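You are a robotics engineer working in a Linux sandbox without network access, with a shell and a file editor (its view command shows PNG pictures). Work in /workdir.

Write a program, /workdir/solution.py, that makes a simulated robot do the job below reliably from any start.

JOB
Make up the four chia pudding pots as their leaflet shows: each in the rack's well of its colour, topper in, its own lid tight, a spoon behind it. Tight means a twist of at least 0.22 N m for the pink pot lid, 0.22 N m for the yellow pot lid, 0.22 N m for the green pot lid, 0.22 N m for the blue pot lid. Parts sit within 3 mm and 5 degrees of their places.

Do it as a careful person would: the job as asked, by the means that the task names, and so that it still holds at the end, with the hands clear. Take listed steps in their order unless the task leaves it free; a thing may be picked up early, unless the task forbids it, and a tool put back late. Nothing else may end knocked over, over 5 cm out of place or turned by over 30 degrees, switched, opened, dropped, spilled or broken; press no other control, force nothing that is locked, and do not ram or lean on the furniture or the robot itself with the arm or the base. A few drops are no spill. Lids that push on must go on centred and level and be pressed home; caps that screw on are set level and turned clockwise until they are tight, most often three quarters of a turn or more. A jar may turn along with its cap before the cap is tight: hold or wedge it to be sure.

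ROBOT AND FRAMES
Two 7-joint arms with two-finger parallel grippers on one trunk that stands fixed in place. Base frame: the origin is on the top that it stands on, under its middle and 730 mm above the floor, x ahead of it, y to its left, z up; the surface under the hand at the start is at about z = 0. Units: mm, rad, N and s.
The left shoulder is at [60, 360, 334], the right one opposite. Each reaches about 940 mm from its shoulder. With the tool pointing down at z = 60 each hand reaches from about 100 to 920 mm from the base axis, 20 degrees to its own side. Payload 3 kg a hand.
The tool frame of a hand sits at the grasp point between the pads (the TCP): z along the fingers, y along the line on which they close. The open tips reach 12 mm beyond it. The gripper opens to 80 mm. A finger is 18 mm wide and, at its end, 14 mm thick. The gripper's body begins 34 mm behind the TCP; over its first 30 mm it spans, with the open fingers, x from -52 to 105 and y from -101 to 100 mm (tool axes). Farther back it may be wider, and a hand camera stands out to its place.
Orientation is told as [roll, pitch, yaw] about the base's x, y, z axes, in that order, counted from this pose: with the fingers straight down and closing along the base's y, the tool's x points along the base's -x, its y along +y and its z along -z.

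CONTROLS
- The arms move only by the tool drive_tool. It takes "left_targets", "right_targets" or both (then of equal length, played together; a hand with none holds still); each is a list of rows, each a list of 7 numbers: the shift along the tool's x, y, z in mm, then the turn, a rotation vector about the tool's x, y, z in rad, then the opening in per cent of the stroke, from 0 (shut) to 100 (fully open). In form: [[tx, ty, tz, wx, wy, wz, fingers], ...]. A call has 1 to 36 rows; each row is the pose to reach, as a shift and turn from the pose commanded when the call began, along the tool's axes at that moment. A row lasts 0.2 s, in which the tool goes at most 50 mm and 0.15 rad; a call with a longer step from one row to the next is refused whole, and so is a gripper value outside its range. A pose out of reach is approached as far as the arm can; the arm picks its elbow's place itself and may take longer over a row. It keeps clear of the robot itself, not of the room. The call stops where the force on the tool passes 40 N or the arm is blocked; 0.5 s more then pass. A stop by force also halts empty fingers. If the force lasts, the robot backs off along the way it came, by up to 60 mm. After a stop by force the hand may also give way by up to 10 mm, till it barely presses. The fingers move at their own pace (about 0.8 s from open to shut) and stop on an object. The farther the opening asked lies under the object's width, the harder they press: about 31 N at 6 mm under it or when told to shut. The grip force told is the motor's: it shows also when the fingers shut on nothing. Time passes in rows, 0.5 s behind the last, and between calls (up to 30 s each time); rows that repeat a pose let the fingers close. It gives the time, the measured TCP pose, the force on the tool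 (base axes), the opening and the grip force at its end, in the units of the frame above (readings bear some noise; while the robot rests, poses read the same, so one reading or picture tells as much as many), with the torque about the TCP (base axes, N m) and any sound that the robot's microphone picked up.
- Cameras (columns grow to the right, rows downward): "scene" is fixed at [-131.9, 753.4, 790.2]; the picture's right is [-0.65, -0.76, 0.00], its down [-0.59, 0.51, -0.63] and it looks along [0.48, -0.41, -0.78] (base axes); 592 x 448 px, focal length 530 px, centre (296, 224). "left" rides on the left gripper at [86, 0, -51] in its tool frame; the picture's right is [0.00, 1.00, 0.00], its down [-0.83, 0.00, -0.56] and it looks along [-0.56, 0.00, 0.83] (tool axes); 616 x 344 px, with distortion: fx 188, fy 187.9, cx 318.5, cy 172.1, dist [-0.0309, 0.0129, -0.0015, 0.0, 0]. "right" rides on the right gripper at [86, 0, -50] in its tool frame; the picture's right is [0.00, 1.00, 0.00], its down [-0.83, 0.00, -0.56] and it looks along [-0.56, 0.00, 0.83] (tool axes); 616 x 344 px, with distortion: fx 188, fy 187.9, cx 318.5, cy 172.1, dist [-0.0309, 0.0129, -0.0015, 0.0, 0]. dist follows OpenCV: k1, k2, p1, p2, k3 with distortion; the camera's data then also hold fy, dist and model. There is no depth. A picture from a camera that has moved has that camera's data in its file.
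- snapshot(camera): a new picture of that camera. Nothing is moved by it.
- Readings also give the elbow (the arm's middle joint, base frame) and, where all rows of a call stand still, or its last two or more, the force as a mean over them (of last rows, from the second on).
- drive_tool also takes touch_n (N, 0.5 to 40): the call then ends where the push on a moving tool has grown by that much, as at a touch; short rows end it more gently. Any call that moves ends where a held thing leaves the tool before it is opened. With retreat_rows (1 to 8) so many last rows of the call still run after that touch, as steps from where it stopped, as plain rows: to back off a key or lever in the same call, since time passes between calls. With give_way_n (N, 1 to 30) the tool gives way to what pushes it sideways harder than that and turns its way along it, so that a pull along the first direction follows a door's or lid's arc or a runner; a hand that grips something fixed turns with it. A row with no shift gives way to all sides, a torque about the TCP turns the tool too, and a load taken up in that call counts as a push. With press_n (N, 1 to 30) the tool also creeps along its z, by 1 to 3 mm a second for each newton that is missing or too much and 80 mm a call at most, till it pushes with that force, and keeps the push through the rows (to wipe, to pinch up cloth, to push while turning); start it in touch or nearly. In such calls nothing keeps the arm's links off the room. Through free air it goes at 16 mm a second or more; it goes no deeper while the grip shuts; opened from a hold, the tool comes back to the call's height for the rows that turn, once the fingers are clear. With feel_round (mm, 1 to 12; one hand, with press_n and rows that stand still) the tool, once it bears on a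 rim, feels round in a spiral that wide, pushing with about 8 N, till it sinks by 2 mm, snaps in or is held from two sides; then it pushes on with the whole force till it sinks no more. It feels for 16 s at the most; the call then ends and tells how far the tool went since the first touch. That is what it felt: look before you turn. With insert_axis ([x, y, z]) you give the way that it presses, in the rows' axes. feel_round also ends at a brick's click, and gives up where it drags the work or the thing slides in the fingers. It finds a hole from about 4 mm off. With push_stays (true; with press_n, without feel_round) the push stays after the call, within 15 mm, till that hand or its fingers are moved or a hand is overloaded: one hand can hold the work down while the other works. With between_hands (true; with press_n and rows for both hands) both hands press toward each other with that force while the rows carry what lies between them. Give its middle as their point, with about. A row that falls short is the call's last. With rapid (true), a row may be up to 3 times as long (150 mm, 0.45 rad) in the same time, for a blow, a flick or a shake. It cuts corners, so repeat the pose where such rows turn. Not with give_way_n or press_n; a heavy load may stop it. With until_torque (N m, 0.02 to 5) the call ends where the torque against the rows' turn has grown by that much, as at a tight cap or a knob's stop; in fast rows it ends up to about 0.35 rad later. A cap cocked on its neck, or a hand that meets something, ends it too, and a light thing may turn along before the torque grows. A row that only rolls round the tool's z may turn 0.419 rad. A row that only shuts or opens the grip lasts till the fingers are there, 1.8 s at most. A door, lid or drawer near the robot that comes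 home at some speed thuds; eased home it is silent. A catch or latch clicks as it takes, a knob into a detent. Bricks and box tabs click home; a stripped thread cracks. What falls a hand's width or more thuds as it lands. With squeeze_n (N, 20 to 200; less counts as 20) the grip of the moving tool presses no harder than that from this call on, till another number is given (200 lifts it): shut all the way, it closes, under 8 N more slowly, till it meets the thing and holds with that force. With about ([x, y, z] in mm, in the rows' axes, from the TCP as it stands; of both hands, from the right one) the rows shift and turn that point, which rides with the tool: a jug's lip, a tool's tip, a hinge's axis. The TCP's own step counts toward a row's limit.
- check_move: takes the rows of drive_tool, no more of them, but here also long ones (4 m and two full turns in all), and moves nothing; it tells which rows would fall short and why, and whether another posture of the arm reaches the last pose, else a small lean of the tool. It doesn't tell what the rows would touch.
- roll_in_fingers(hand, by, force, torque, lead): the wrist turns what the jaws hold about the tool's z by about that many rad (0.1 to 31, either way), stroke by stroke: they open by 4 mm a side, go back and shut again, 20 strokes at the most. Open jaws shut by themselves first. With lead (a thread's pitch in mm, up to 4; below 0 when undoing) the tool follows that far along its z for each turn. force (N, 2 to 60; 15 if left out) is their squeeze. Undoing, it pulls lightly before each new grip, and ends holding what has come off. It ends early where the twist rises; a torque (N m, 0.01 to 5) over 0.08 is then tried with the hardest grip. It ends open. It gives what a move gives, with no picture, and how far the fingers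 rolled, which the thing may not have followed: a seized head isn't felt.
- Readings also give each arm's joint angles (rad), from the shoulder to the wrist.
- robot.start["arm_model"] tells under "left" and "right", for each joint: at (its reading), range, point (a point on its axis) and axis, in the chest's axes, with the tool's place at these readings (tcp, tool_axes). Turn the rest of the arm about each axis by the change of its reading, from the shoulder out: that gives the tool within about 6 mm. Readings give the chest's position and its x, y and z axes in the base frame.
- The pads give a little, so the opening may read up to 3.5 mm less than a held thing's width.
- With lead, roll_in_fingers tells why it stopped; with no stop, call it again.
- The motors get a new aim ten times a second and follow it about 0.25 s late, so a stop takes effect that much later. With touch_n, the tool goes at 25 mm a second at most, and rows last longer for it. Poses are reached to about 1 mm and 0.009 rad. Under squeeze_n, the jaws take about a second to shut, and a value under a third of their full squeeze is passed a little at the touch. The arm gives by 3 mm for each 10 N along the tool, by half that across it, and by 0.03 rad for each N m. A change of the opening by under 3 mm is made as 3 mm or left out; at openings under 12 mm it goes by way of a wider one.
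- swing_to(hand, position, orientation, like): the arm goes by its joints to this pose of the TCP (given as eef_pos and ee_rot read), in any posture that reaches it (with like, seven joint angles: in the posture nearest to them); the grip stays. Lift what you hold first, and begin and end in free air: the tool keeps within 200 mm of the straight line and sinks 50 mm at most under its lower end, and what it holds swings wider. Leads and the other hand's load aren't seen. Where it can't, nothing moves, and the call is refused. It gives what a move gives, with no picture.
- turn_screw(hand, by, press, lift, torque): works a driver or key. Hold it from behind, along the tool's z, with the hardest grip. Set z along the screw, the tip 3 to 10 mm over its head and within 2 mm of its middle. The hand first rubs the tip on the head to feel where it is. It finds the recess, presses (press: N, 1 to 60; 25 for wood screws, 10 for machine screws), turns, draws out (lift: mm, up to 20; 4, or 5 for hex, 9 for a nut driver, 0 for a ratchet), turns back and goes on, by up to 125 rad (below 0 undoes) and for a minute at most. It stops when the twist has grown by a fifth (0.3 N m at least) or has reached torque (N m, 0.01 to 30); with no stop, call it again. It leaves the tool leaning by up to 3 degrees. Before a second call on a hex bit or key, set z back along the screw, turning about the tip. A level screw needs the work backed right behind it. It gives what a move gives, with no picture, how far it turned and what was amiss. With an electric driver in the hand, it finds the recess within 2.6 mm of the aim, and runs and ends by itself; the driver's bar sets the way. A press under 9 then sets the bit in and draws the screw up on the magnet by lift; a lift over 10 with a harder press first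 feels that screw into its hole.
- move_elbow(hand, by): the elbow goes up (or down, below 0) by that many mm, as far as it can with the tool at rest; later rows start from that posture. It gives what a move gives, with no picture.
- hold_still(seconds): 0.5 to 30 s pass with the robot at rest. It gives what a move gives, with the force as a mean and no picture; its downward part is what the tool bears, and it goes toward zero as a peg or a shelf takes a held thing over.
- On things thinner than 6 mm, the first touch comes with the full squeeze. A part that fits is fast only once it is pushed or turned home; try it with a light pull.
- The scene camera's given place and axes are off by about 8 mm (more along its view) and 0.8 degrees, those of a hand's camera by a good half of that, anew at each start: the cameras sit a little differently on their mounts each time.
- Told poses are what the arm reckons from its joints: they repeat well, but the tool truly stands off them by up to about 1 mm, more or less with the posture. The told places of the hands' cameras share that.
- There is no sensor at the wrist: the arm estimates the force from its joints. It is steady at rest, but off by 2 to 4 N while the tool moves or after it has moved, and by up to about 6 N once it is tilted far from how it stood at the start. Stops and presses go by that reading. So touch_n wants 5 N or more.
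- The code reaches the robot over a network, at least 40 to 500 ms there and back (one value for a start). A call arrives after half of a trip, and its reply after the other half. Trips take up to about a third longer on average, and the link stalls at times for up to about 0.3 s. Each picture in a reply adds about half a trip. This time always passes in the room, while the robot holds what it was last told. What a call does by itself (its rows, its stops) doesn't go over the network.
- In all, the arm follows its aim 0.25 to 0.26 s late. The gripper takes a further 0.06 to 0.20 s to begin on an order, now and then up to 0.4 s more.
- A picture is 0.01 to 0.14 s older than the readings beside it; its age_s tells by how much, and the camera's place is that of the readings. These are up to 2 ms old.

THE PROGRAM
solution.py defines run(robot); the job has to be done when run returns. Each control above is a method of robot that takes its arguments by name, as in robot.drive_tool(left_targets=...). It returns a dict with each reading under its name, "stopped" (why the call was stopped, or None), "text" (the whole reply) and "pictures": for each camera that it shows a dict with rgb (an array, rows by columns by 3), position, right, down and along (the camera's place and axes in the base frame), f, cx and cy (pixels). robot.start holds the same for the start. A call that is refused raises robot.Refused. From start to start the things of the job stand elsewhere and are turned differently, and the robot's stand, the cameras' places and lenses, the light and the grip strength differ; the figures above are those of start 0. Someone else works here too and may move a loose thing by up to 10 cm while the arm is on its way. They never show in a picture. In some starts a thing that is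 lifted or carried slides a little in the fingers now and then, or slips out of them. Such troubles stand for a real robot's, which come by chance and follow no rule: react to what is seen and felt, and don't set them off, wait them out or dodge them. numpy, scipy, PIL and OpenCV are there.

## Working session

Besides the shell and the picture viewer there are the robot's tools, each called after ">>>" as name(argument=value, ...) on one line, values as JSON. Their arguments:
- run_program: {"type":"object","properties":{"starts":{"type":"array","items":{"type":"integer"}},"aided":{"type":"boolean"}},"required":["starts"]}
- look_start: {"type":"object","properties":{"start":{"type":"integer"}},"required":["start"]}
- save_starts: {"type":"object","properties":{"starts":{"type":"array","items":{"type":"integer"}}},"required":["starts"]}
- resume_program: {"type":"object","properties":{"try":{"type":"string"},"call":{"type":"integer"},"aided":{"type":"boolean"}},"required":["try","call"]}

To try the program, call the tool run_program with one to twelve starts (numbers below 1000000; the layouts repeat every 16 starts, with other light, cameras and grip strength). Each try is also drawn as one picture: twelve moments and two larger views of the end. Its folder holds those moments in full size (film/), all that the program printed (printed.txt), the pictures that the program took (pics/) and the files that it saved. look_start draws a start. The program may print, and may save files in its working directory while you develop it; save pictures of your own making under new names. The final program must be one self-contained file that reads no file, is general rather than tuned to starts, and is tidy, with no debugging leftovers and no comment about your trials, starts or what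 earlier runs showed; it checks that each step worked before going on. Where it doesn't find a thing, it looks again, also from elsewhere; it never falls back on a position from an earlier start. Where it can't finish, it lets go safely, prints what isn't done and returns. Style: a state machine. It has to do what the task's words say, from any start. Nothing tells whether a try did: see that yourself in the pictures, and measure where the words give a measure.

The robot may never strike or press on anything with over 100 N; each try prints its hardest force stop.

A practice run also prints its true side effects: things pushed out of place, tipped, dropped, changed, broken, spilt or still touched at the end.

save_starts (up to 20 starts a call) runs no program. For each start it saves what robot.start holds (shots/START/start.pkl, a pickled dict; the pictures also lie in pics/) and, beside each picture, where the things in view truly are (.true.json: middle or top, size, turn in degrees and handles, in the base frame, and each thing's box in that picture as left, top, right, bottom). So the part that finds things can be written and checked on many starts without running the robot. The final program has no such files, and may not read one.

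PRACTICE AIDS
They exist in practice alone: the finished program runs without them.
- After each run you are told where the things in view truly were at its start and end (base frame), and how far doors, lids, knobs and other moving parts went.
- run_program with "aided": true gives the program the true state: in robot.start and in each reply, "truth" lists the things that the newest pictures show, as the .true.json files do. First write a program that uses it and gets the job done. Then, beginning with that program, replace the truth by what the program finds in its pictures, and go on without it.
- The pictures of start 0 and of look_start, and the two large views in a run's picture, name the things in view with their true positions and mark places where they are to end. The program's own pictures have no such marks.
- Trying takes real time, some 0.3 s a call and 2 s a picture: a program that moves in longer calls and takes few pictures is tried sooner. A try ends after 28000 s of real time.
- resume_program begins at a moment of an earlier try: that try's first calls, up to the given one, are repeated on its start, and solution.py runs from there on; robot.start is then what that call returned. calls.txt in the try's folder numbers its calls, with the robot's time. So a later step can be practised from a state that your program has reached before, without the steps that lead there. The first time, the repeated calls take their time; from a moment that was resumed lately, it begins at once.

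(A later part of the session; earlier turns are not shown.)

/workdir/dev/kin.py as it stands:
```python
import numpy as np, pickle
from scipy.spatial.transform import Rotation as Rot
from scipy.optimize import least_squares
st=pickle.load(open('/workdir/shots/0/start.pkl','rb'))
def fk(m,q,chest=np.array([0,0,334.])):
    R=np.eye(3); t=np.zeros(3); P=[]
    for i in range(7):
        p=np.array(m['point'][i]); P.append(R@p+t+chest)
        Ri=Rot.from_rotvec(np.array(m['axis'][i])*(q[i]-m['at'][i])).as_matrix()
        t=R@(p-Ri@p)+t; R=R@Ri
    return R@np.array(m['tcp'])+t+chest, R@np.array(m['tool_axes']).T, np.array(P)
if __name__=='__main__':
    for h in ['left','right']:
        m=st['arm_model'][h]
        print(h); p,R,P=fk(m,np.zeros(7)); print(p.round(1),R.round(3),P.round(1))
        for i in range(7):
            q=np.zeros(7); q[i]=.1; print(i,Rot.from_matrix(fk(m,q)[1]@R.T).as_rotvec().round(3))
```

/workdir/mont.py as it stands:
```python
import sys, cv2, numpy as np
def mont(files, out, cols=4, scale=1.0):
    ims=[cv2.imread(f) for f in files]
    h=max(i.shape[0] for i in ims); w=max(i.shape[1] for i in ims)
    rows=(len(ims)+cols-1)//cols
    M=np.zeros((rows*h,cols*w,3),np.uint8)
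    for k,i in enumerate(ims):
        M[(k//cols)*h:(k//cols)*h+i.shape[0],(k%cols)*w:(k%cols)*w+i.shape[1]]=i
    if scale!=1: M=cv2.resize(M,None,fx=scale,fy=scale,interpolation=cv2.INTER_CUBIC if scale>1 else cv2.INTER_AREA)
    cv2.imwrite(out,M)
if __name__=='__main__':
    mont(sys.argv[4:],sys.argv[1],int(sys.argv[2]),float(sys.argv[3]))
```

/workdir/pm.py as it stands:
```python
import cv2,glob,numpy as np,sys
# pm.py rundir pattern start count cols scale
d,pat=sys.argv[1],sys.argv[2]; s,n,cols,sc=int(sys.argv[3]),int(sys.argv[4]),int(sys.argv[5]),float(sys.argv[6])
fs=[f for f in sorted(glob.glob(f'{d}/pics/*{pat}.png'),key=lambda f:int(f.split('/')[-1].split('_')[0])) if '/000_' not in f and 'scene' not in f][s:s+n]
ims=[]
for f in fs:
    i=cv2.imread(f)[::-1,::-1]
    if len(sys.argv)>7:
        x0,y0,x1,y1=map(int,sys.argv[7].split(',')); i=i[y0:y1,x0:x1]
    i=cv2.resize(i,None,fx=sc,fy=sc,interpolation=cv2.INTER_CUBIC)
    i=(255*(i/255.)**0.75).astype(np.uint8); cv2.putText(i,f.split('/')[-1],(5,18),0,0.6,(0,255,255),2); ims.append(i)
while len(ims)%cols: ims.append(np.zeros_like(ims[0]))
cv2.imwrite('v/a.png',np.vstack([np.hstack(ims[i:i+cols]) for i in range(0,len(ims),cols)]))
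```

View /workdir/v/b.png

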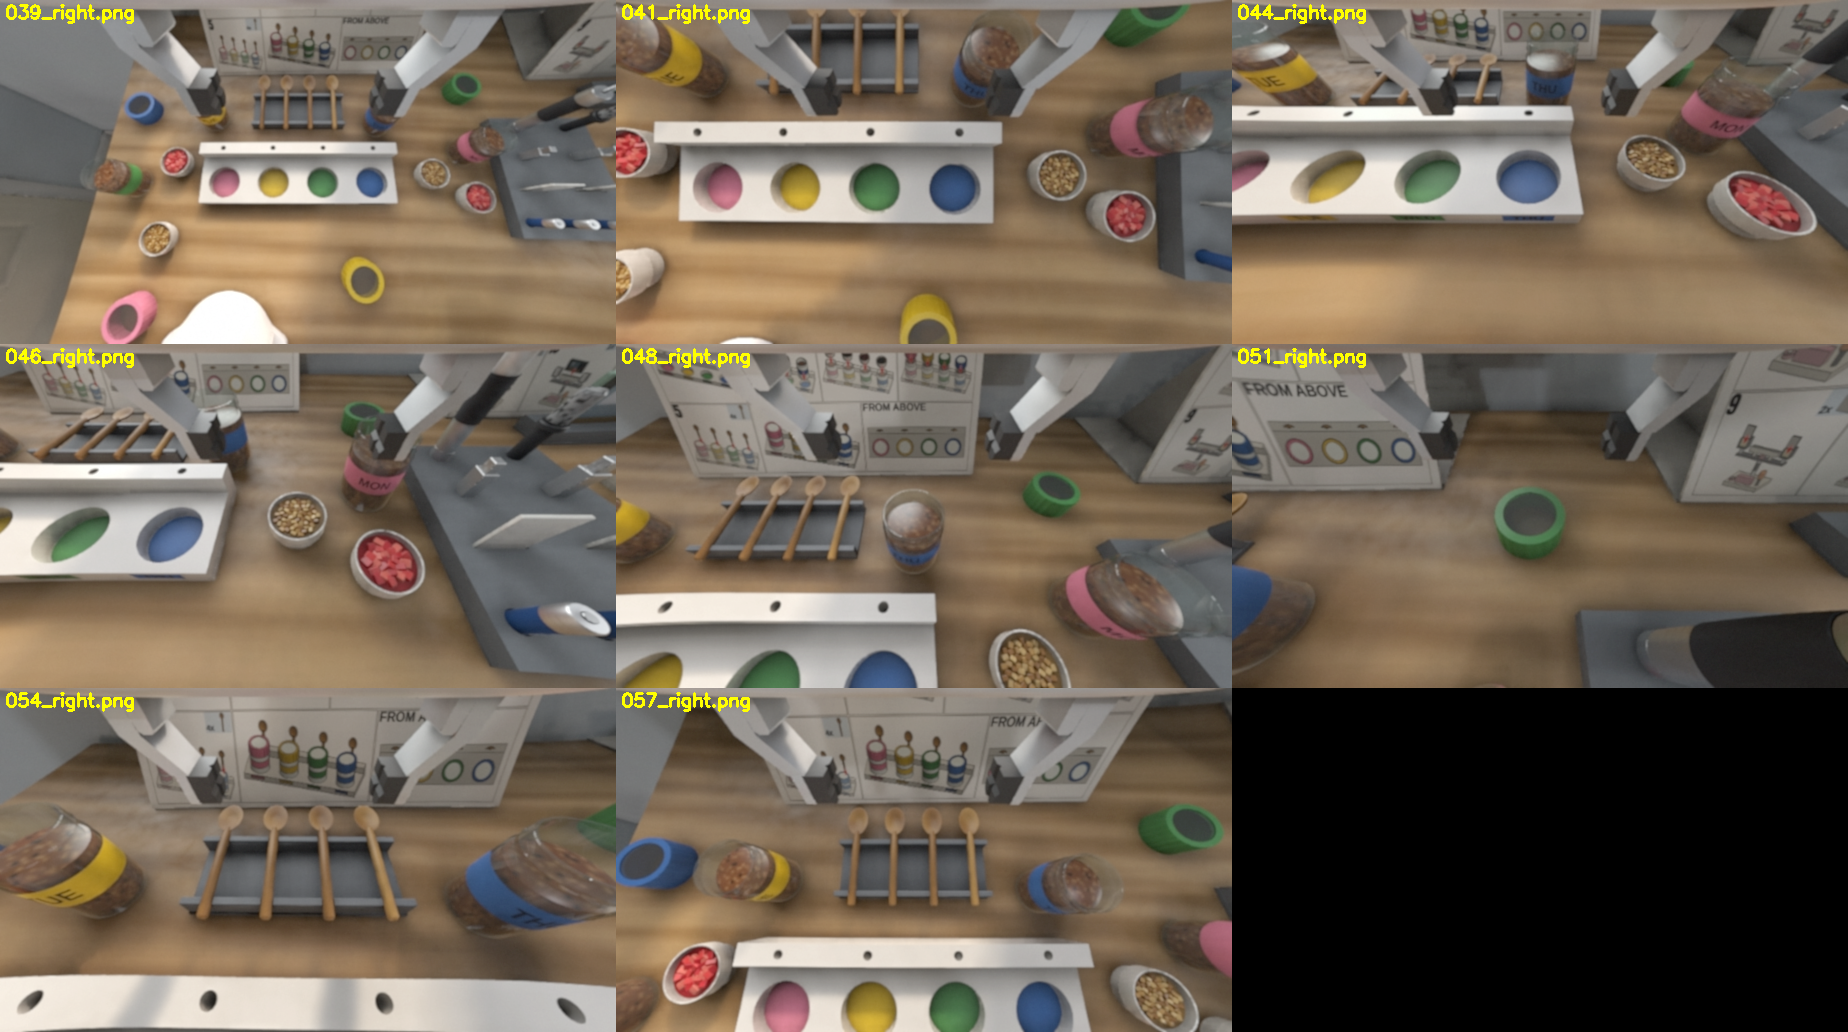

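View /workdir/v/a.png

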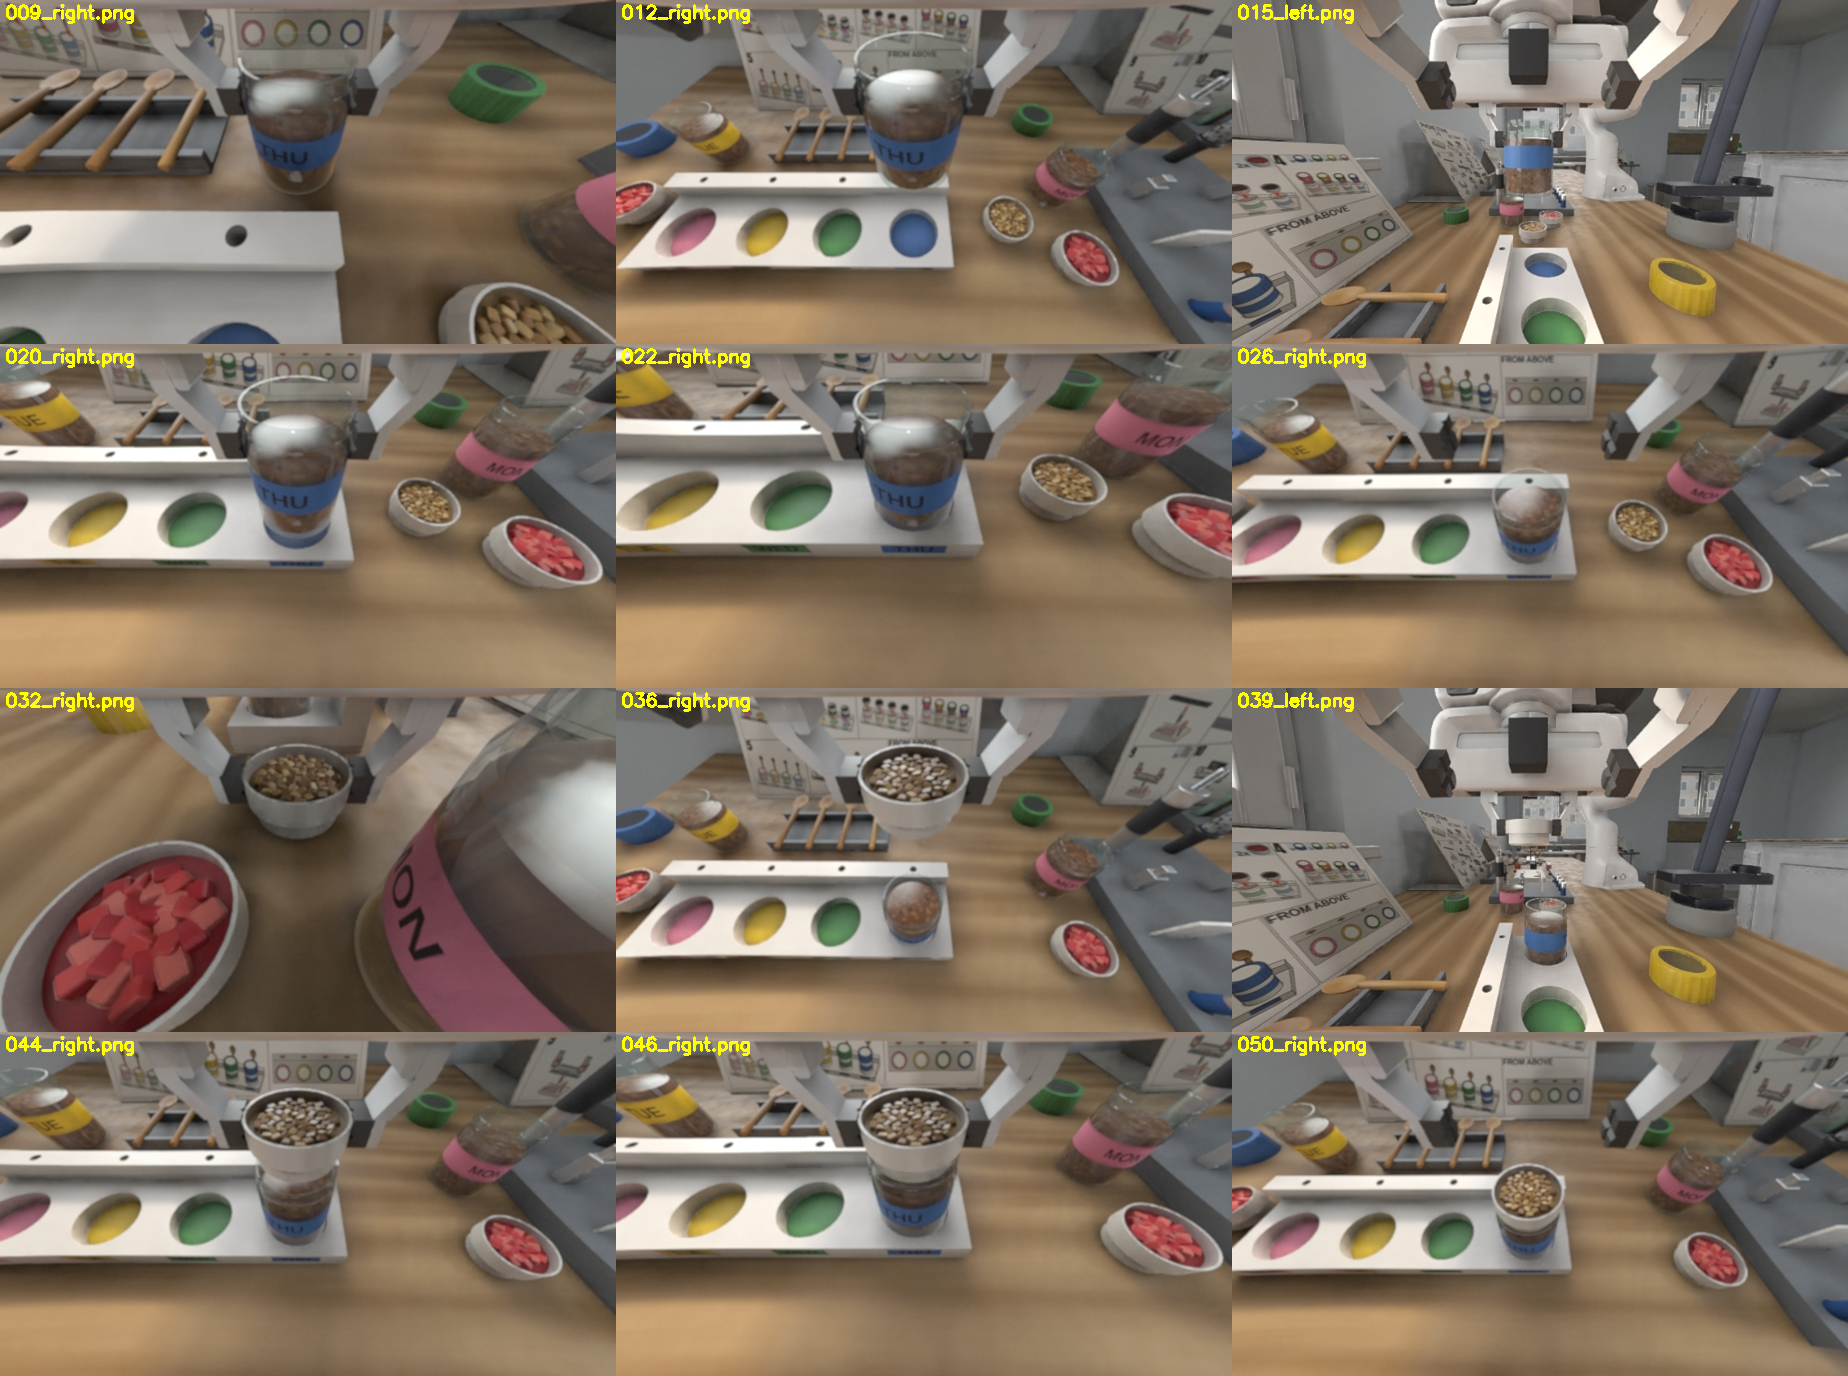

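```bash
cd /workdir; ls runs/003_start0/pics/*.png; python3 pm.py runs/003_start0 "" 0 6 2 1.6
```

```text
runs/003_start0/pics/000_left.png
runs/003_start0/pics/000_right.png
runs/003_start0/pics/000_scene.png
runs/003_start0/pics/002_left.png
runs/003_start0/pics/004_left.png
runs/003_start0/pics/007_left.png
runs/003_start0/pics/009_left.png
runs/003_start0/pics/011_left.png
runs/003_start0/pics/014_left.png
runs/003_start0/pics/016_left.png
```

View /workdir/v/a.png

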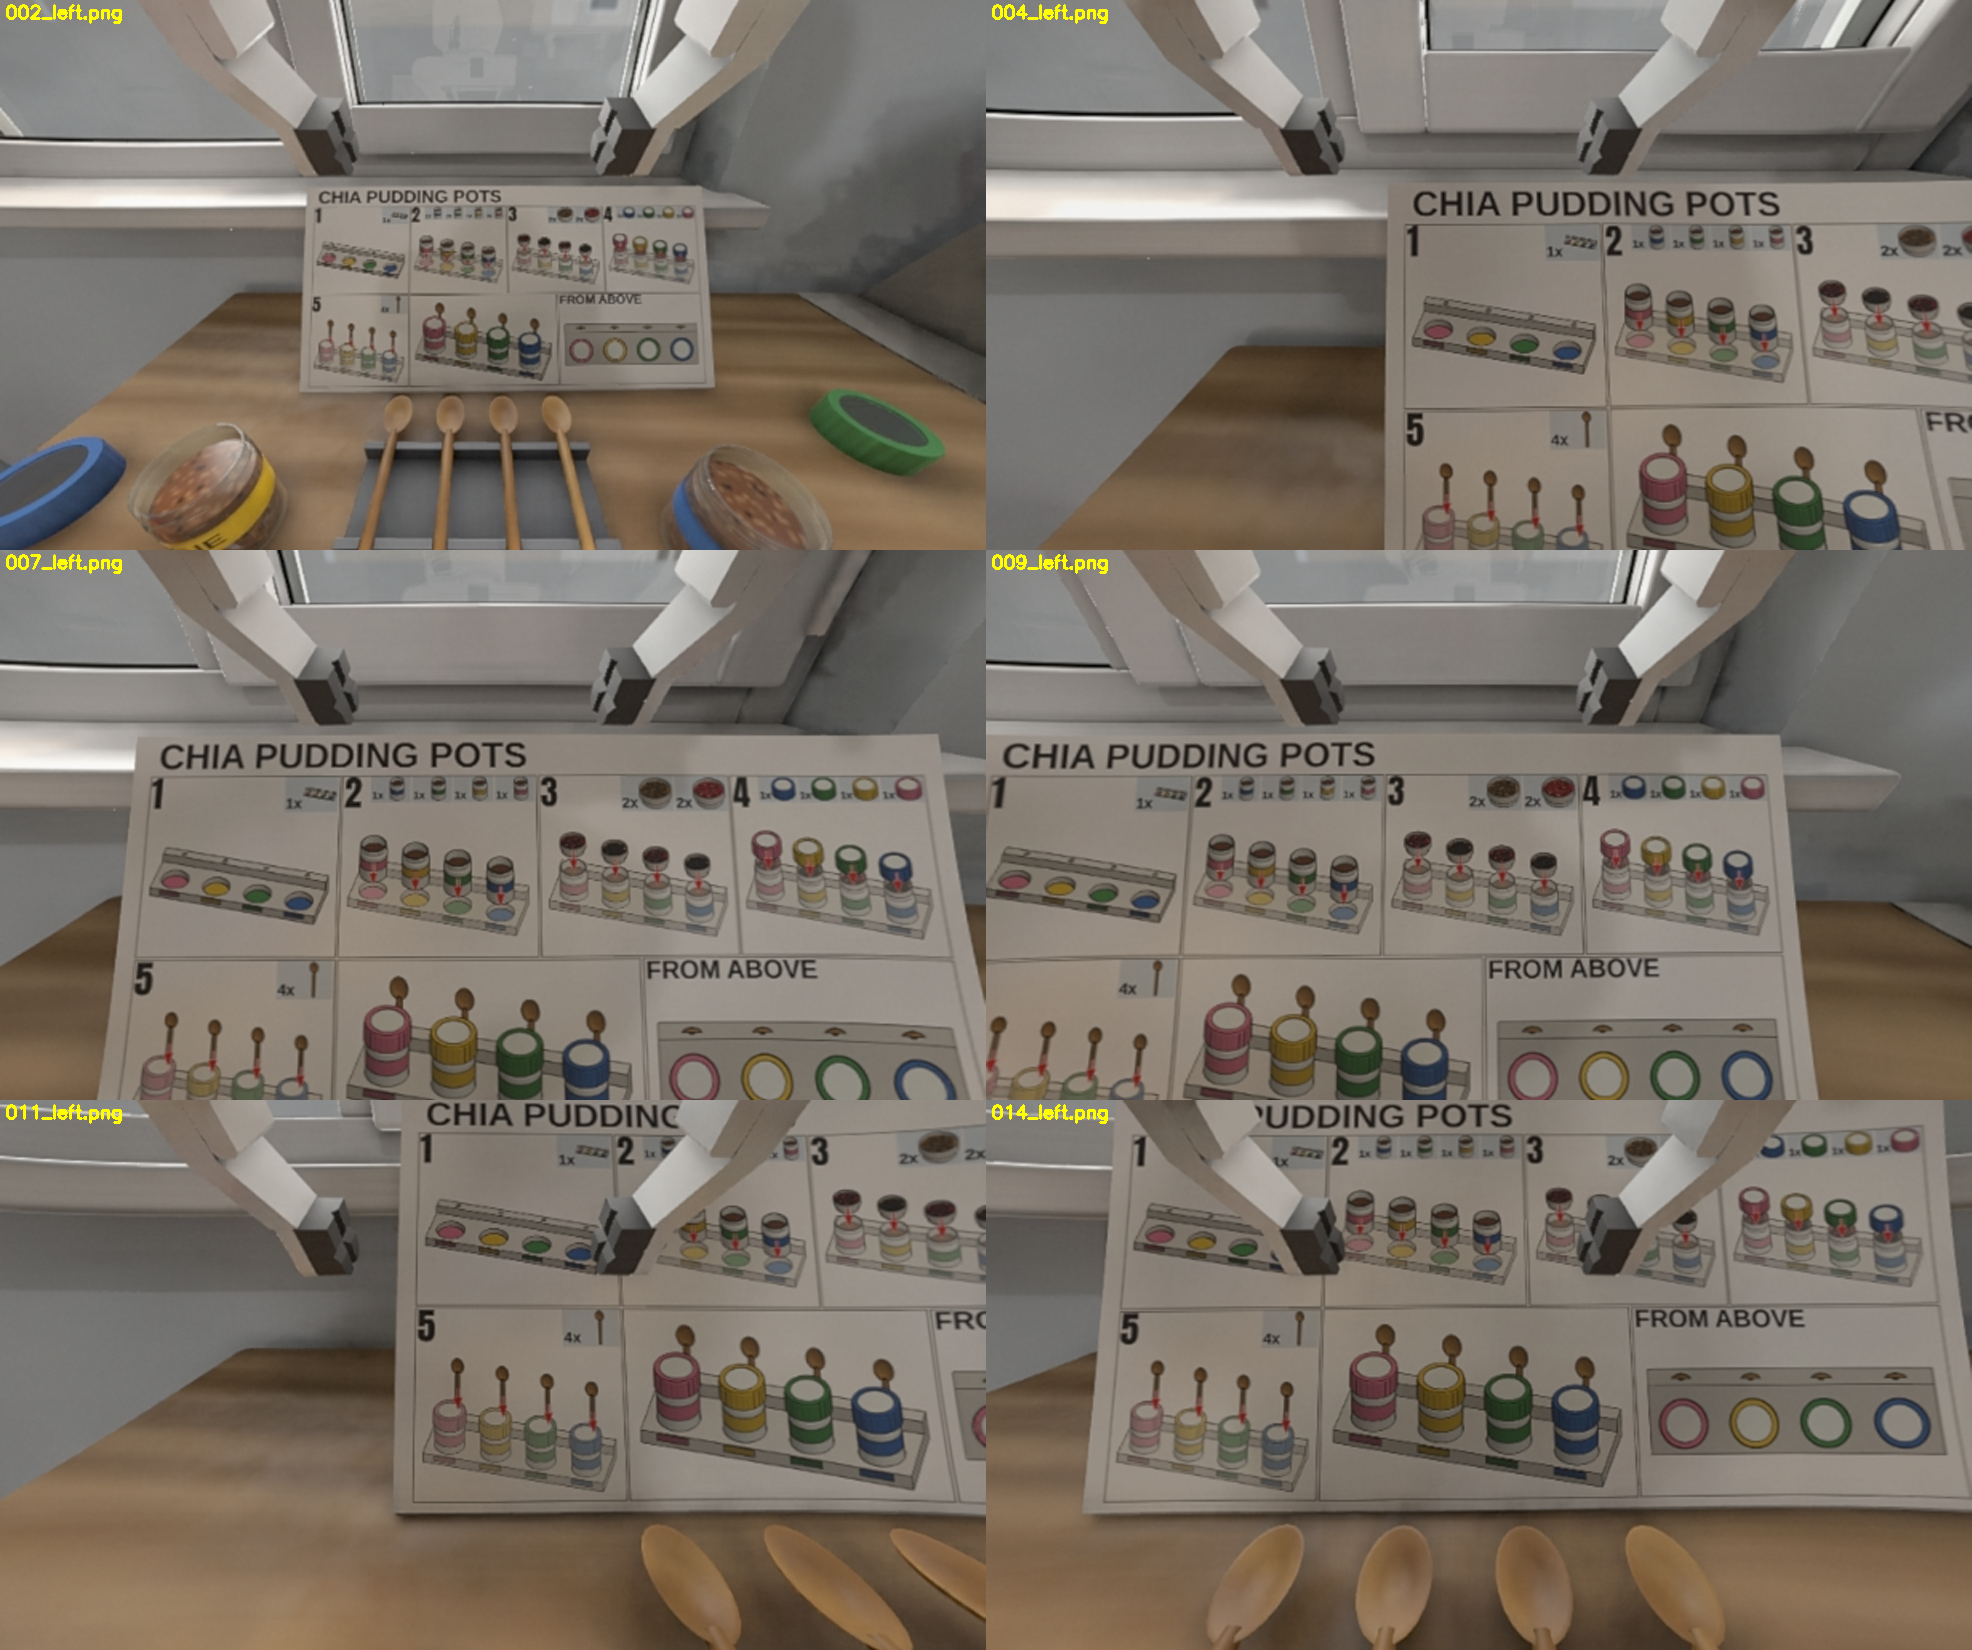

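```bash
cd /workdir; python3 - <<'E'
import pickle,numpy as np
for s in range(16):
    d=pickle.load(open(f'shots/{s}/start.pkl','rb'))
    print(s,d['left_eef_pos'],d['left_ee_rot'],np.round(d['left_joint angles'],2),'|',d['right_eef_pos'],d['right_ee_rot'],np.round(d['right_joint angles'],2),d['chest position'])
E
python3 dev/kin.py; python3 mont.py v/a.png 4 0.8 $(for s in $(seq 0 15); do echo shots/$s/pics/000_right.png; done)
```

```text
0 [434.5, 394.6, 244.7] [0.0, 0.002, -0.005] [-0.14 -0.4   0.06  2.73  0.03  0.81 -0.12] | [535.8, 31.5, 347.7] [0.0, 0.0, 0.0] [ 0.61  0.2   0.08  1.78 -0.02  1.17  0.7 ] [0.1, -0.0, 334.1]
1 [498.1, 391.0, 298.0] [0.0, 0.0, 0.0] [-0.09 -0.28  0.02  2.47  0.    0.95 -0.08] | [676.4, -115.8, 327.0] [0.0, 0.0, 0.0] [ 0.31  0.36  0.08  1.6  -0.03  1.19  0.4 ] [-0.1, 0.1, 333.9]
2 [477.5, 203.7, 327.7] [0.0, 0.0, 0.0] [ 0.18 -0.3   0.17  2.41  0.06  1.03  0.31] | [637.5, -197.5, 299.6] [0.0, -0.002, 0.0] [ 0.17  0.18  0.11  1.92 -0.02  1.04  0.29] [-0.1, -0.0, 334.1]
3 [520.2, 310.2, 277.9] [0.0, 0.0, 0.0] [ 0.03 -0.18  0.08  2.43  0.02  0.9   0.09] | [548.0, -75.8, 350.8] [0.0, 0.0, 0.0] [ 0.45  0.04  0.08  1.97 -0.    1.13  0.53] [-0.0, 0.0, 334.0]
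4 [400.6, 540.2, 297.8] [0.002, 0.0, 0.0] [-0.52 -0.46  0.04  2.63  0.02  0.97 -0.5 ] | [541.0, 66.4, 305.7] [-0.001, 0.002, 0.002] [ 0.66  0.31  0.07  1.72 -0.02  1.11  0.74] [-0.1, 0.0, 334.2]
5 [586.3, 300.4, 325.6] [0.0, 0.002, -0.002] [ 0.07 -0.04  0.04  2.14  0.    1.05  0.11] | [509.8, -193.7, 337.1] [0.0, 0.0, 0.0] [ 0.25 -0.21  0.1   2.29  0.02  1.06  0.34] [0.1, -0.0, 334.1]
6 [511.4, 416.4, 258.7] [0.0, 0.0, 0.0] [-0.14 -0.18  0.02  2.48  0.    0.84 -0.13] | [536.3, -133.0, 337.8] [0.0, 0.0, 0.002] [ 0.34 -0.06  0.1   2.13  0.01  1.08  0.44] [-0.1, -0.1, 333.8]
7 [491.3, 279.2, 331.8] [0.0, -0.002, -0.002] [ 0.1  -0.33  0.08  2.42  0.03  1.04  0.16] | [573.0, -360.3, 240.5] [0.0, 0.0, 0.0] [ 0.02  0.02 -0.02  2.3   0.    0.82  0.  ] [0.0, 0.2, 334.0]
8 [488.7, 461.9, 337.1] [0.0, 0.002, 0.002] [-0.23 -0.32 -0.    2.4  -0.    1.06 -0.23] | [569.8, -26.6, 268.2] [0.0, -0.002, 0.002] [ 0.49  0.24  0.09  1.92 -0.03  0.98  0.6 ] [-0.1, -0.0, 334.0]
9 [346.7, 504.1, 323.4] [0.0, 0.0, 0.0] [-0.48 -0.73  0.02  2.75  0.01  1.12 -0.48] | [558.3, 37.8, 296.3] [0.0, 0.0, 0.002] [ 0.6   0.3   0.08  1.76 -0.03  1.08  0.69] [-0.0, -0.0, 333.9]
10 [421.0, 506.9, 301.3] [0.0, 0.0, 0.0] [-0.39 -0.45  0.    2.61  0.    0.98 -0.39] | [557.2, 53.0, 340.0] [0.0, 0.0, 0.002] [ 0.63  0.3   0.07  1.66 -0.02  1.19  0.7 ] [-0.1, -0.0, 334.0]
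11 [568.6, 256.3, 265.3] [0.0, 0.0, 0.0] [ 0.12 -0.    0.08  2.26  0.    0.89  0.2 ] | [585.8, -238.5, 255.2] [0.0, 0.0, 0.0] [ 0.15  0.07  0.08  2.2  -0.01  0.88  0.23] [-0.2, -0.0, 333.9]
12 [513.8, 222.7, 260.5] [0.0, 0.0, 0.0] [ 0.04 -0.13  0.26  2.41  0.04  0.85  0.26] | [582.5, -256.0, 349.1] [0.0, 0.0, 0.002] [ 0.12 -0.06  0.08  2.09  0.    1.11  0.19] [-0.2, 0.1, 334.0]
13 [341.3, 501.5, 295.6] [-0.002, 0.0, 0.005] [ 0.08 -0.82 -0.54  2.8  -0.42  1.12 -0.11] | [484.1, 35.2, 321.5] [0.0, 0.0, 0.0] [ 0.68  0.1   0.08  1.96 -0.01  1.07  0.76] [0.0, 0.1, 334.1]
14 [425.6, 512.7, 317.2] [-0.004, 0.002, 0.002] [-0.4  -0.45  0.    2.57  0.    1.02 -0.4 ] | [546.2, 105.2, 295.3] [0.0, 0.0, 0.0] [ 0.68  0.41  0.09  1.6  -0.04  1.13  0.79] [0.1, 0.1, 334.1]
15 [640.1, 253.0, 317.6] [0.0, 0.0, 0.0] [ 0.11  0.14  0.08  1.93 -0.01  1.07  0.19] | [585.2, -243.9, 276.6] [0.0, 0.0, 0.0] [ 0.13  0.03  0.08  2.18 -0.    0.93  0.22] [0.0, 0.0, 334.0]
left
[ -27.9  360.  1241.1] [[ 1. -0. -0.]
 [ 0.  1. -0.]
 [ 0.  0.  1.]] [[  60.   360.   334. ]
 [  60.   360.   334. ]
 [  60.   360.   650. ]
 [ 142.5  360.   650.1]
 [  60.   360.  1034.1]
 [  60.   360.  1034.1]
 [ -27.9  359.9 1141.1]]
0 [ 0.  -0.  -0.1]
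1 [-0.   0.1 -0. ]
2 [ 0.  -0.  -0.1]
3 [-0.   0.1 -0. ]
4 [ 0.  -0.  -0.1]
5 [-0.   0.1 -0. ]
6 [ 0.   0.  -0.1]
right
[ -28. -360. 1241.] [[ 1.  0. -0.]
 [-0.  1.  0.]
 [ 0. -0.  1.]] [[  60.  -360.   334. ]
 [  60.  -360.   334. ]
 [  60.  -360.   650.1]
 [ 142.6 -360.   650. ]
 [  60.  -359.9 1033.9]
 [  60.  -359.9 1033.9]
 [ -28.  -360.  1141. ]]
0 [-0.  -0.   0.1]
1 [ 0.   0.1 -0. ]
2 [ 0.  -0.   0.1]
3 [0.  0.1 0. ]
4 [0.  0.  0.1]
5 [ 0.   0.1 -0. ]
6 [-0.   0.   0.1]
```

View /workdir/v/a.png

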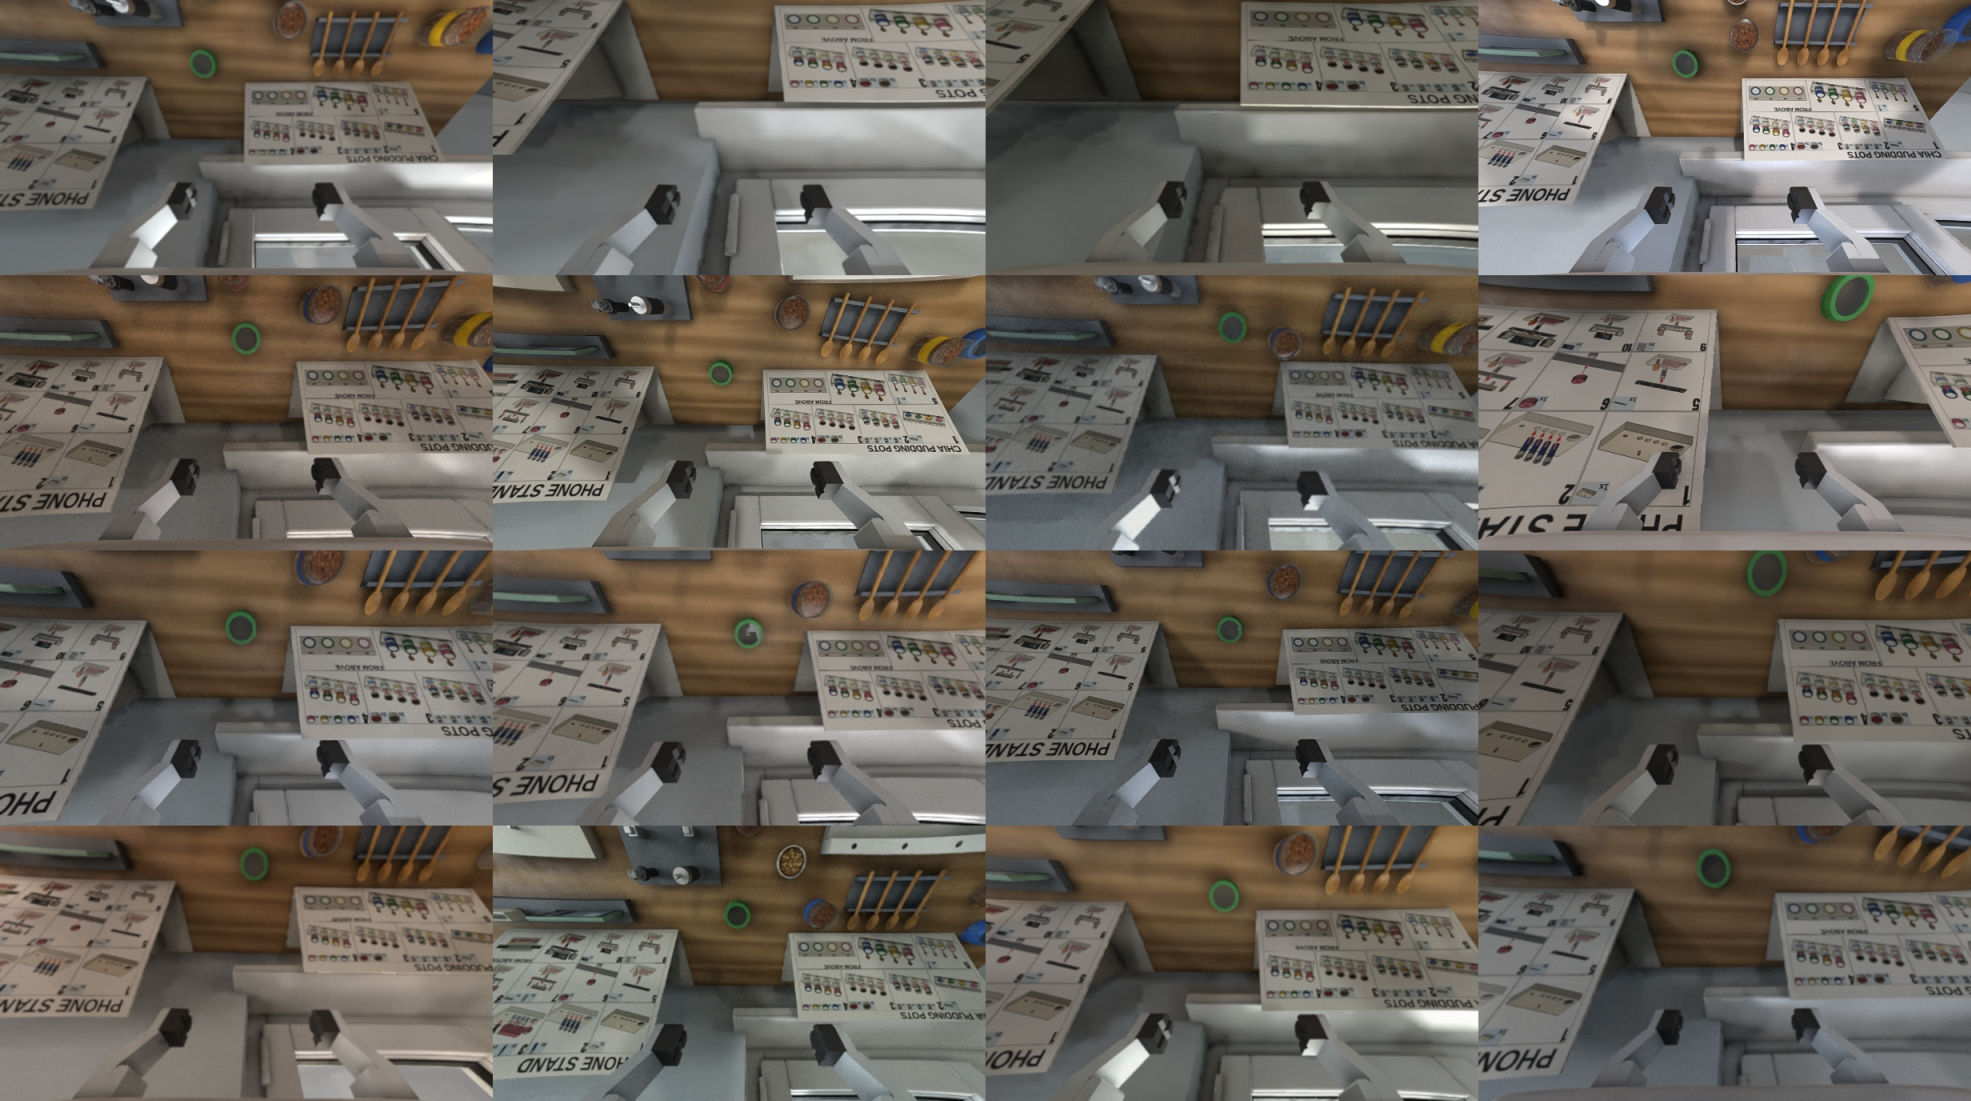

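```bash
mkdir -p /workdir/src /workdir/exp; cd /workdir; cat > src/a_geom.py <<'E'
"""Make up four chia pudding pots: pots into the rack, toppers in, lids tight, spoons behind.

Units are mm, rad and N, in the robot's base frame. A hand's orientation is given as a yaw about
the vertical and a lean about its closing axis (above 0 the fingers point to the camera's side).
"""
import math
from dataclasses import dataclass, field

import cv2
import numpy as np
from scipy import ndimage
from scipy.optimize import least_squares
from scipy.spatial.transform import Rotation

rad = math.radians
UP = np.array([0.0, 0.0, 1.0])
FINGERS_DOWN = np.diag([-1.0, 1.0, -1.0])


class Trouble(Exception):
    """A step did not work; the text says how."""


# ---------------------------------------------------------------------------------------------
# Geometry
# ---------------------------------------------------------------------------------------------

def vec(*values):
    return np.array(values, float)


def at_height(point, z):
    return vec(point[0], point[1], z)


def norm(v):
    return float(np.linalg.norm(v))


def unit(v):
    return v / max(norm(v), 1e-9)


def wrap(angle):
    return (angle + math.pi) % math.tau - math.pi


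def heading(angle):
    return vec(math.cos(angle), math.sin(angle), 0.0)


def rot_z(a):
    c, s = math.cos(a), math.sin(a)
    return np.array([[c, -s, 0], [s, c, 0], [0, 0, 1]])


def rot_y(a):
    c, s = math.cos(a), math.sin(a)
    return np.array([[c, 0, s], [0, 1, 0], [-s, 0, c]])


def rot_vec(w):
    return Rotation.from_rotvec(w).as_matrix()


def turn_between(a, b):
    """The rotation vector, in the axes of a, that turns orientation a into b."""
    return Rotation.from_matrix(a.T @ b).as_rotvec()


def attitude(yaw, lean=0.0):
    return rot_z(yaw) @ rot_y(lean) @ FINGERS_DOWN


def yaw_and_lean(axes):
    yaw = math.atan2(-axes[0, 1], axes[1, 1])
    return yaw, math.atan2(-axes[:, 2] @ heading(yaw), -axes[2, 2])

E
cat > src/b_arm.py <<'E'

# ---------------------------------------------------------------------------------------------
# Arms
# ---------------------------------------------------------------------------------------------

UPPER_ARM, FOREARM, FOREARM_BEND = 326.6, 392.8, 0.2116
WRIST_TO_TCP, WRIST_OFFSET = 207.0, 88.0
WRIST_NEAREST, WRIST_FARTHEST = 211.0, 700.0
ROLL_RANGE = (-3.45, 1.9)
ROW_SHIFT, ROW_TURN, ROWS_PER_CALL = 40.0, 0.13, 36
FULL_OPENING = 80.0


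class Arm:
    """One arm: its last readings, what it can reach, and its moves."""

    def __init__(self, robot, side):
        self.robot, self.side = robot, side
        self.readings = robot.start
        self.shoulder = vec(*robot.start["chest position"]) + robot.start["arm_model"][side]["point"][0]
        self.outward = 1 if side == "left" else -1
        self.opening = self.width

    def read(self, name):
        return np.array(self.readings[f"{self.side}_{name}"], float)

    @property
    def place(self):
        return self.read("eef_pos")

    @property
    def axes(self):
        return Rotation.from_euler("xyz", self.read("ee_rot")).as_matrix() @ FINGERS_DOWN

    @property
    def width(self):
        return float(self.read("grip_width"))

    @property
    def force(self):
        return self.read("ft_force")

    def bearing(self, point):
        return math.atan2(point[1] - self.shoulder[1], point[0] - self.shoulder[0])

    def radius(self, point):
        return norm(point[:2] - self.shoulder[:2])

    def swivel(self, point, yaw):
        """The yaw relative to the arm's bearing, on the turn that the last joint can make."""
        middle = self.outward * sum(ROLL_RANGE) / 2
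        return middle + wrap(yaw - self.bearing(point) - middle)

    def margin(self, point, axes):
        """How far inside the reach a pose lies with the elbow up, in mm; below 0 it is outside."""
        along = axes[:, 2]
        flange = point - WRIST_TO_TCP * along - self.shoulder
        forearm = unit(at_height(flange, 0))
        for _ in range(4):
            offset = unit(forearm - (forearm @ along) * along)
            wrist = flange - WRIST_OFFSET * offset
            span = norm(wrist)
            cosine = (FOREARM ** 2 + span ** 2 - UPPER_ARM ** 2) / (2 * FOREARM * span)
            dip = math.acos(np.clip(cosine, -1, 1)) - FOREARM_BEND - math.asin(wrist[2] / span)
            forearm = math.cos(dip) * unit(at_height(wrist, 0)) - math.sin(dip) * UP
        roll = self.outward * math.atan2(-offset @ axes[:, 1], -offset @ axes[:, 0])
        middle, half = sum(ROLL_RANGE) / 2, (ROLL_RANGE[1] - ROLL_RANGE[0]) / 2
        bend = math.acos(np.clip(forearm @ along, -1, 1))
        return min(span - WRIST_NEAREST, WRIST_FARTHEST - span,
                   100 * (half - abs(wrap(roll - middle))), 100 * (bend - 0.15), 100 * (2.95 - bend))

    def send(self, rows, **options):
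        percent = float(np.clip(100 * self.opening / FULL_OPENING, 0, 100))
        targets = [[*map(float, row), percent] for row in rows]
        self.readings = self.robot.drive_tool(**{f"{self.side}_targets": targets}, **options)
        return self.readings["stopped"]

    def follow(self, poses, **options):
        """Go through (point, axes) poses. Gives the reason if the arm was stopped on the way."""
        calls = math.ceil(len(poses) / (ROWS_PER_CALL - 1))
        for part in np.array_split(np.arange(len(poses)), calls):
            place, axes = self.place, self.axes
            first = poses[part[0]]
            way = self.straight((place, axes), first)[:-1] + [poses[k] for k in part]
            rows = [(*axes.T @ (p - place), *turn_between(axes, a)) for p, a in way[:ROWS_PER_CALL]]
            stopped = self.send(rows, **options)
            if stopped:
                return stopped
        return None

    @staticmethod
    def straight(start, end, shift=ROW_SHIFT, turn=ROW_TURN):
        (p0, a0), (p1, a1) = start, end
        w = turn_between(a0, a1)
        n = max(1, math.ceil(norm(p1 - p0) / shift), math.ceil(norm(w) / turn))
        return [(p0 + (p1 - p0) * k / n, a0 @ rot_vec(w * k / n)) for k in range(1, n + 1)]

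    def line(self, point, axes=None, shift=ROW_SHIFT, **options):
        end = (point, self.axes if axes is None else axes)
        return self.follow(self.straight((self.place, self.axes), end, shift), **options)

    def set_opening(self, opening):
        self.opening = opening
        self.send([[0] * 6] * 2)

    def arc(self, point, yaw, lean, height):
        """Poses that lead up to a height, round the shoulder, and down to a point."""
        place, axes = self.place, self.axes
        yaw0, lean0 = yaw_and_lean(axes)
        roll = self.outward * self.read("joint angles")[6]
        swivel0 = roll + wrap(yaw0 - self.bearing(place) - roll)
        start = vec(self.bearing(place), self.radius(place), max(height, place[2]), swivel0, lean0)
        end = vec(self.bearing(point), self.radius(point), max(height, point[2]), self.swivel(point, yaw), lean)
        corners = [(place, axes)]
        for s in np.linspace(0, 1, 41):
            bearing, radius, z, swivel, tilt = start + s * (end - start)
            turned = attitude(bearing + swivel, tilt)
            corners.append((at_height(self.shoulder + radius * heading(bearing), z), turned))
        corners.append((point, attitude(yaw, lean)))
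        poses = self.straight(corners[0], corners[1])
        for corner, following in zip(corners[2:-1], corners[3:]):
            last = poses[-1]
            if following is corners[-1] or len(self.straight(last, following)) > 1:
                poses += self.straight(last, corner)
        return poses + self.straight(poses[-1], corners[-1])

    def travel(self, point, yaw, lean=0.0, height=200.0):
        stopped = self.follow(self.arc(point, yaw, lean, height))
        if stopped:
            raise Trouble(f"the {self.side} arm was stopped on its way: {stopped}")

E
cat > exp/util.py <<'E'

import pickle, time
SAVED=[]
def snap(arm,tag=''):
    r=arm.robot.snapshot(camera=arm.side); p=r['pictures'][arm.side]
    SAVED.append(dict(tag=tag,side=arm.side,pic=p,place=arm.place,axes=arm.axes,width=arm.width,truth=r.get('truth')))
    return r
def dump():
    pickle.dump(SAVED,open('saved.pkl','wb'))
def say(a,tag='',to=None):
    r=a.readings; y,l=yaw_and_lean(a.axes)
    print(tag,a.side[0],'t',round(r['clock'],1),'at',a.place,'' if to is None else 'err %s'%np.round(a.place-to,1),'y/l',round(math.degrees(y),1),round(math.degrees(l),1),'F',a.force,'M',a.read('moment'),'w',a.width,'stop',r['stopped'],'m',round(a.margin(a.place,a.axes)),'q',np.round(a.read('joint angles'),2))
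def truth(arm,pat):
    r=arm.robot.snapshot(camera=arm.side)
    return [t for t in r['truth'] if pat in t['name']]
E
cat > build.sh <<'E'
#!/bin/bash
# build.sh [experiment files]
cd /workdir; cat src/*.py "$@" > solution.py; python3 -c "import ast;ast.parse(open('/workdir/solution.py').read())"
E
chmod +x build.sh
cat > exp/e1.py <<'E'
def run(robot):
    L,R=Arm(robot,'left'),Arm(robot,'right')
    # hand shape
    R.travel(vec(400,-60,230),0,0,300); say(R)
    # left camera looks along -y, level, at z=300
    for (cy,cz) in ((200,290),):
        ax=attitude(-math.pi/2,-rad(56)); cam=vec(400,cy,cz)
        L.travel(cam-ax@vec(86,0,-51)+vec(0,90,0),-math.pi/2,-rad(56),350); say(L)
        snap(L,'side')
    R.line(vec(400,-10,230)); snap(L,'side')
    R.set_opening(20); snap(L,'side')
    R.travel(vec(400,-10,230),math.pi/2,0,230); say(R); snap(L,'front')
    R.set_opening(80); snap(L,'front')
    R.travel(vec(400,-60,230),0,0,230)
    L.travel(L.shoulder*[1,1,0]+300*heading(rad(70))+400*UP,rad(70),0,380); say(L); snap(L,'park')
    for a,p in ((R,vec(380,-100,340)),(R,vec(380,150,340))):
        a.travel(p,0,rad(34),340); say(a,'',p); snap(a,'survey')
    R.travel(R.shoulder*[1,1,0]+320*heading(rad(-20))+400*UP,rad(-20),0,380); say(R); snap(R,'park')
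    for a,p in ((L,vec(380,500,340)),(L,vec(380,250,340))):
        a.travel(p,0,rad(34),340); say(a,'',p); snap(a,'survey')
    dump()
E
./build.sh exp/util.py exp/e1.py
cat > /tmp/t.py <<'E'
import sys; sys.path.insert(0,'/workdir')
from solution import *
class Rb: start=None
for s in range(16):
    Rb.start=pickle.load(open(f'/workdir/shots/{s}/start.pkl','rb'))
    if s>3: break
    for side in ('left','right'):
        a=Arm(Rb,side); print(s,side,a.margin(a.place,a.axes),a.swivel(a.place,0),a.read('joint angles')[5:])
for side in ('left','right'):
  a=Arm(Rb,side)
  for z in (20,93):
    for r in (130,150,170,200,230,260,280,300,780,800,820):
        print(side,z,r,[round(a.margin(at_height(a.shoulder+r*heading(.5),z),attitude(.5,rad(l)))) for l in (0,10,20,28,35)])
  print([round(a.margin(at_height(a.shoulder+500*heading(0),93),attitude(y,0))) for y in np.arange(-3,3.1,.5)])
E
python3 /tmp/t.py
```

```text
0 left 100.52822577780029 -0.09215278279283345 [ 0.812 -0.119]
0 right 121.13925362801625 -0.6886074637198376 [1.171 0.7  ]
1 left 122.57565563754088 -0.07039921455252629 [ 0.953 -0.075]
1 right 91.11463937766143 -0.37700567726699075 [1.189 0.396]
2 left 130.66864498716205 0.3581406994900622 [1.035 0.311]
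2 right 131.10216222728286 -0.27424766891079 [1.04 0.29]
3 left 117.09900856253266 0.10779436040089885 [0.899 0.094]
3 right 137.26393455228242 -0.5273606544771754 [1.131 0.529]
left 20 130 [20, -87, -63, -36, -11]
left 20 150 [24, -74, -46, -19, 7]
left 20 170 [28, -58, -29, -1, 25]
left 20 200 [-56, -34, -3, 26, 53]
left 20 230 [-33, -8, 25, 54, 81]
left 20 260 [-8, 19, 53, 83, 101]
left 20 280 [9, 37, 70, 89, 105]
left 20 300 [18, 47, 73, 93, 108]
left 20 780 [0, -35, -73, -105, -132]
left 20 800 [-20, -55, -93, -124, -152]
left 20 820 [-40, -75, -113, -144, -172]
left 93 130 [-157, -129, -92, -61, -33]
left 93 150 [-140, -109, -72, -41, -13]
left 93 170 [-122, -90, -52, -21, 7]
left 93 200 [-94, -60, -22, 9, 37]
left 93 230 [-65, -30, 8, 39, 66]
left 93 260 [-36, -1, 38, 69, 96]
left 93 280 [-16, 19, 58, 89, 116]
left 93 300 [4, 39, 78, 109, 128]
left 93 780 [7, -30, -68, -100, -127]
left 93 800 [-13, -50, -88, -120, -147]
left 93 820 [-33, -70, -108, -140, -167]
[45, 72, 72, 72, 72, 72, 72, 72, 72, 40, -10, -33, 17]
right 20 130 [20, -87, -63, -36, -11]
right 20 150 [24, -74, -46, -19, 7]
right 20 170 [28, -58, -29, -1, 25]
right 20 200 [-56, -34, -3, 26, 53]
right 20 230 [-33, -8, 25, 54, 81]
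right 20 260 [-8, 19, 53, 83, 101]
right 20 280 [9, 37, 70, 89, 105]
right 20 300 [18, 47, 73, 93, 108]
right 20 780 [0, -35, -73, -105, -132]
right 20 800 [-20, -55, -93, -124, -152]
right 20 820 [-40, -75, -113, -144, -172]
right 93 130 [-157, -129, -92, -61, -33]
right 93 150 [-140, -109, -72, -41, -13]
right 93 170 [-122, -90, -52, -21, 7]
right 93 200 [-94, -60, -22, 9, 37]
right 93 230 [-65, -30, 8, 39, 66]
right 93 260 [-36, -1, 38, 69, 96]
right 93 280 [-16, 19, 58, 89, 116]
right 93 300 [4, 39, 78, 109, 128]
right 93 780 [7, -30, -68, -100, -127]
right 93 800 [-13, -50, -88, -120, -147]
right 93 820 [-33, -70, -108, -140, -167]
[17, -33, -10, 40, 72, 72, 72, 72, 72, 72, 72, 72, 45]
```

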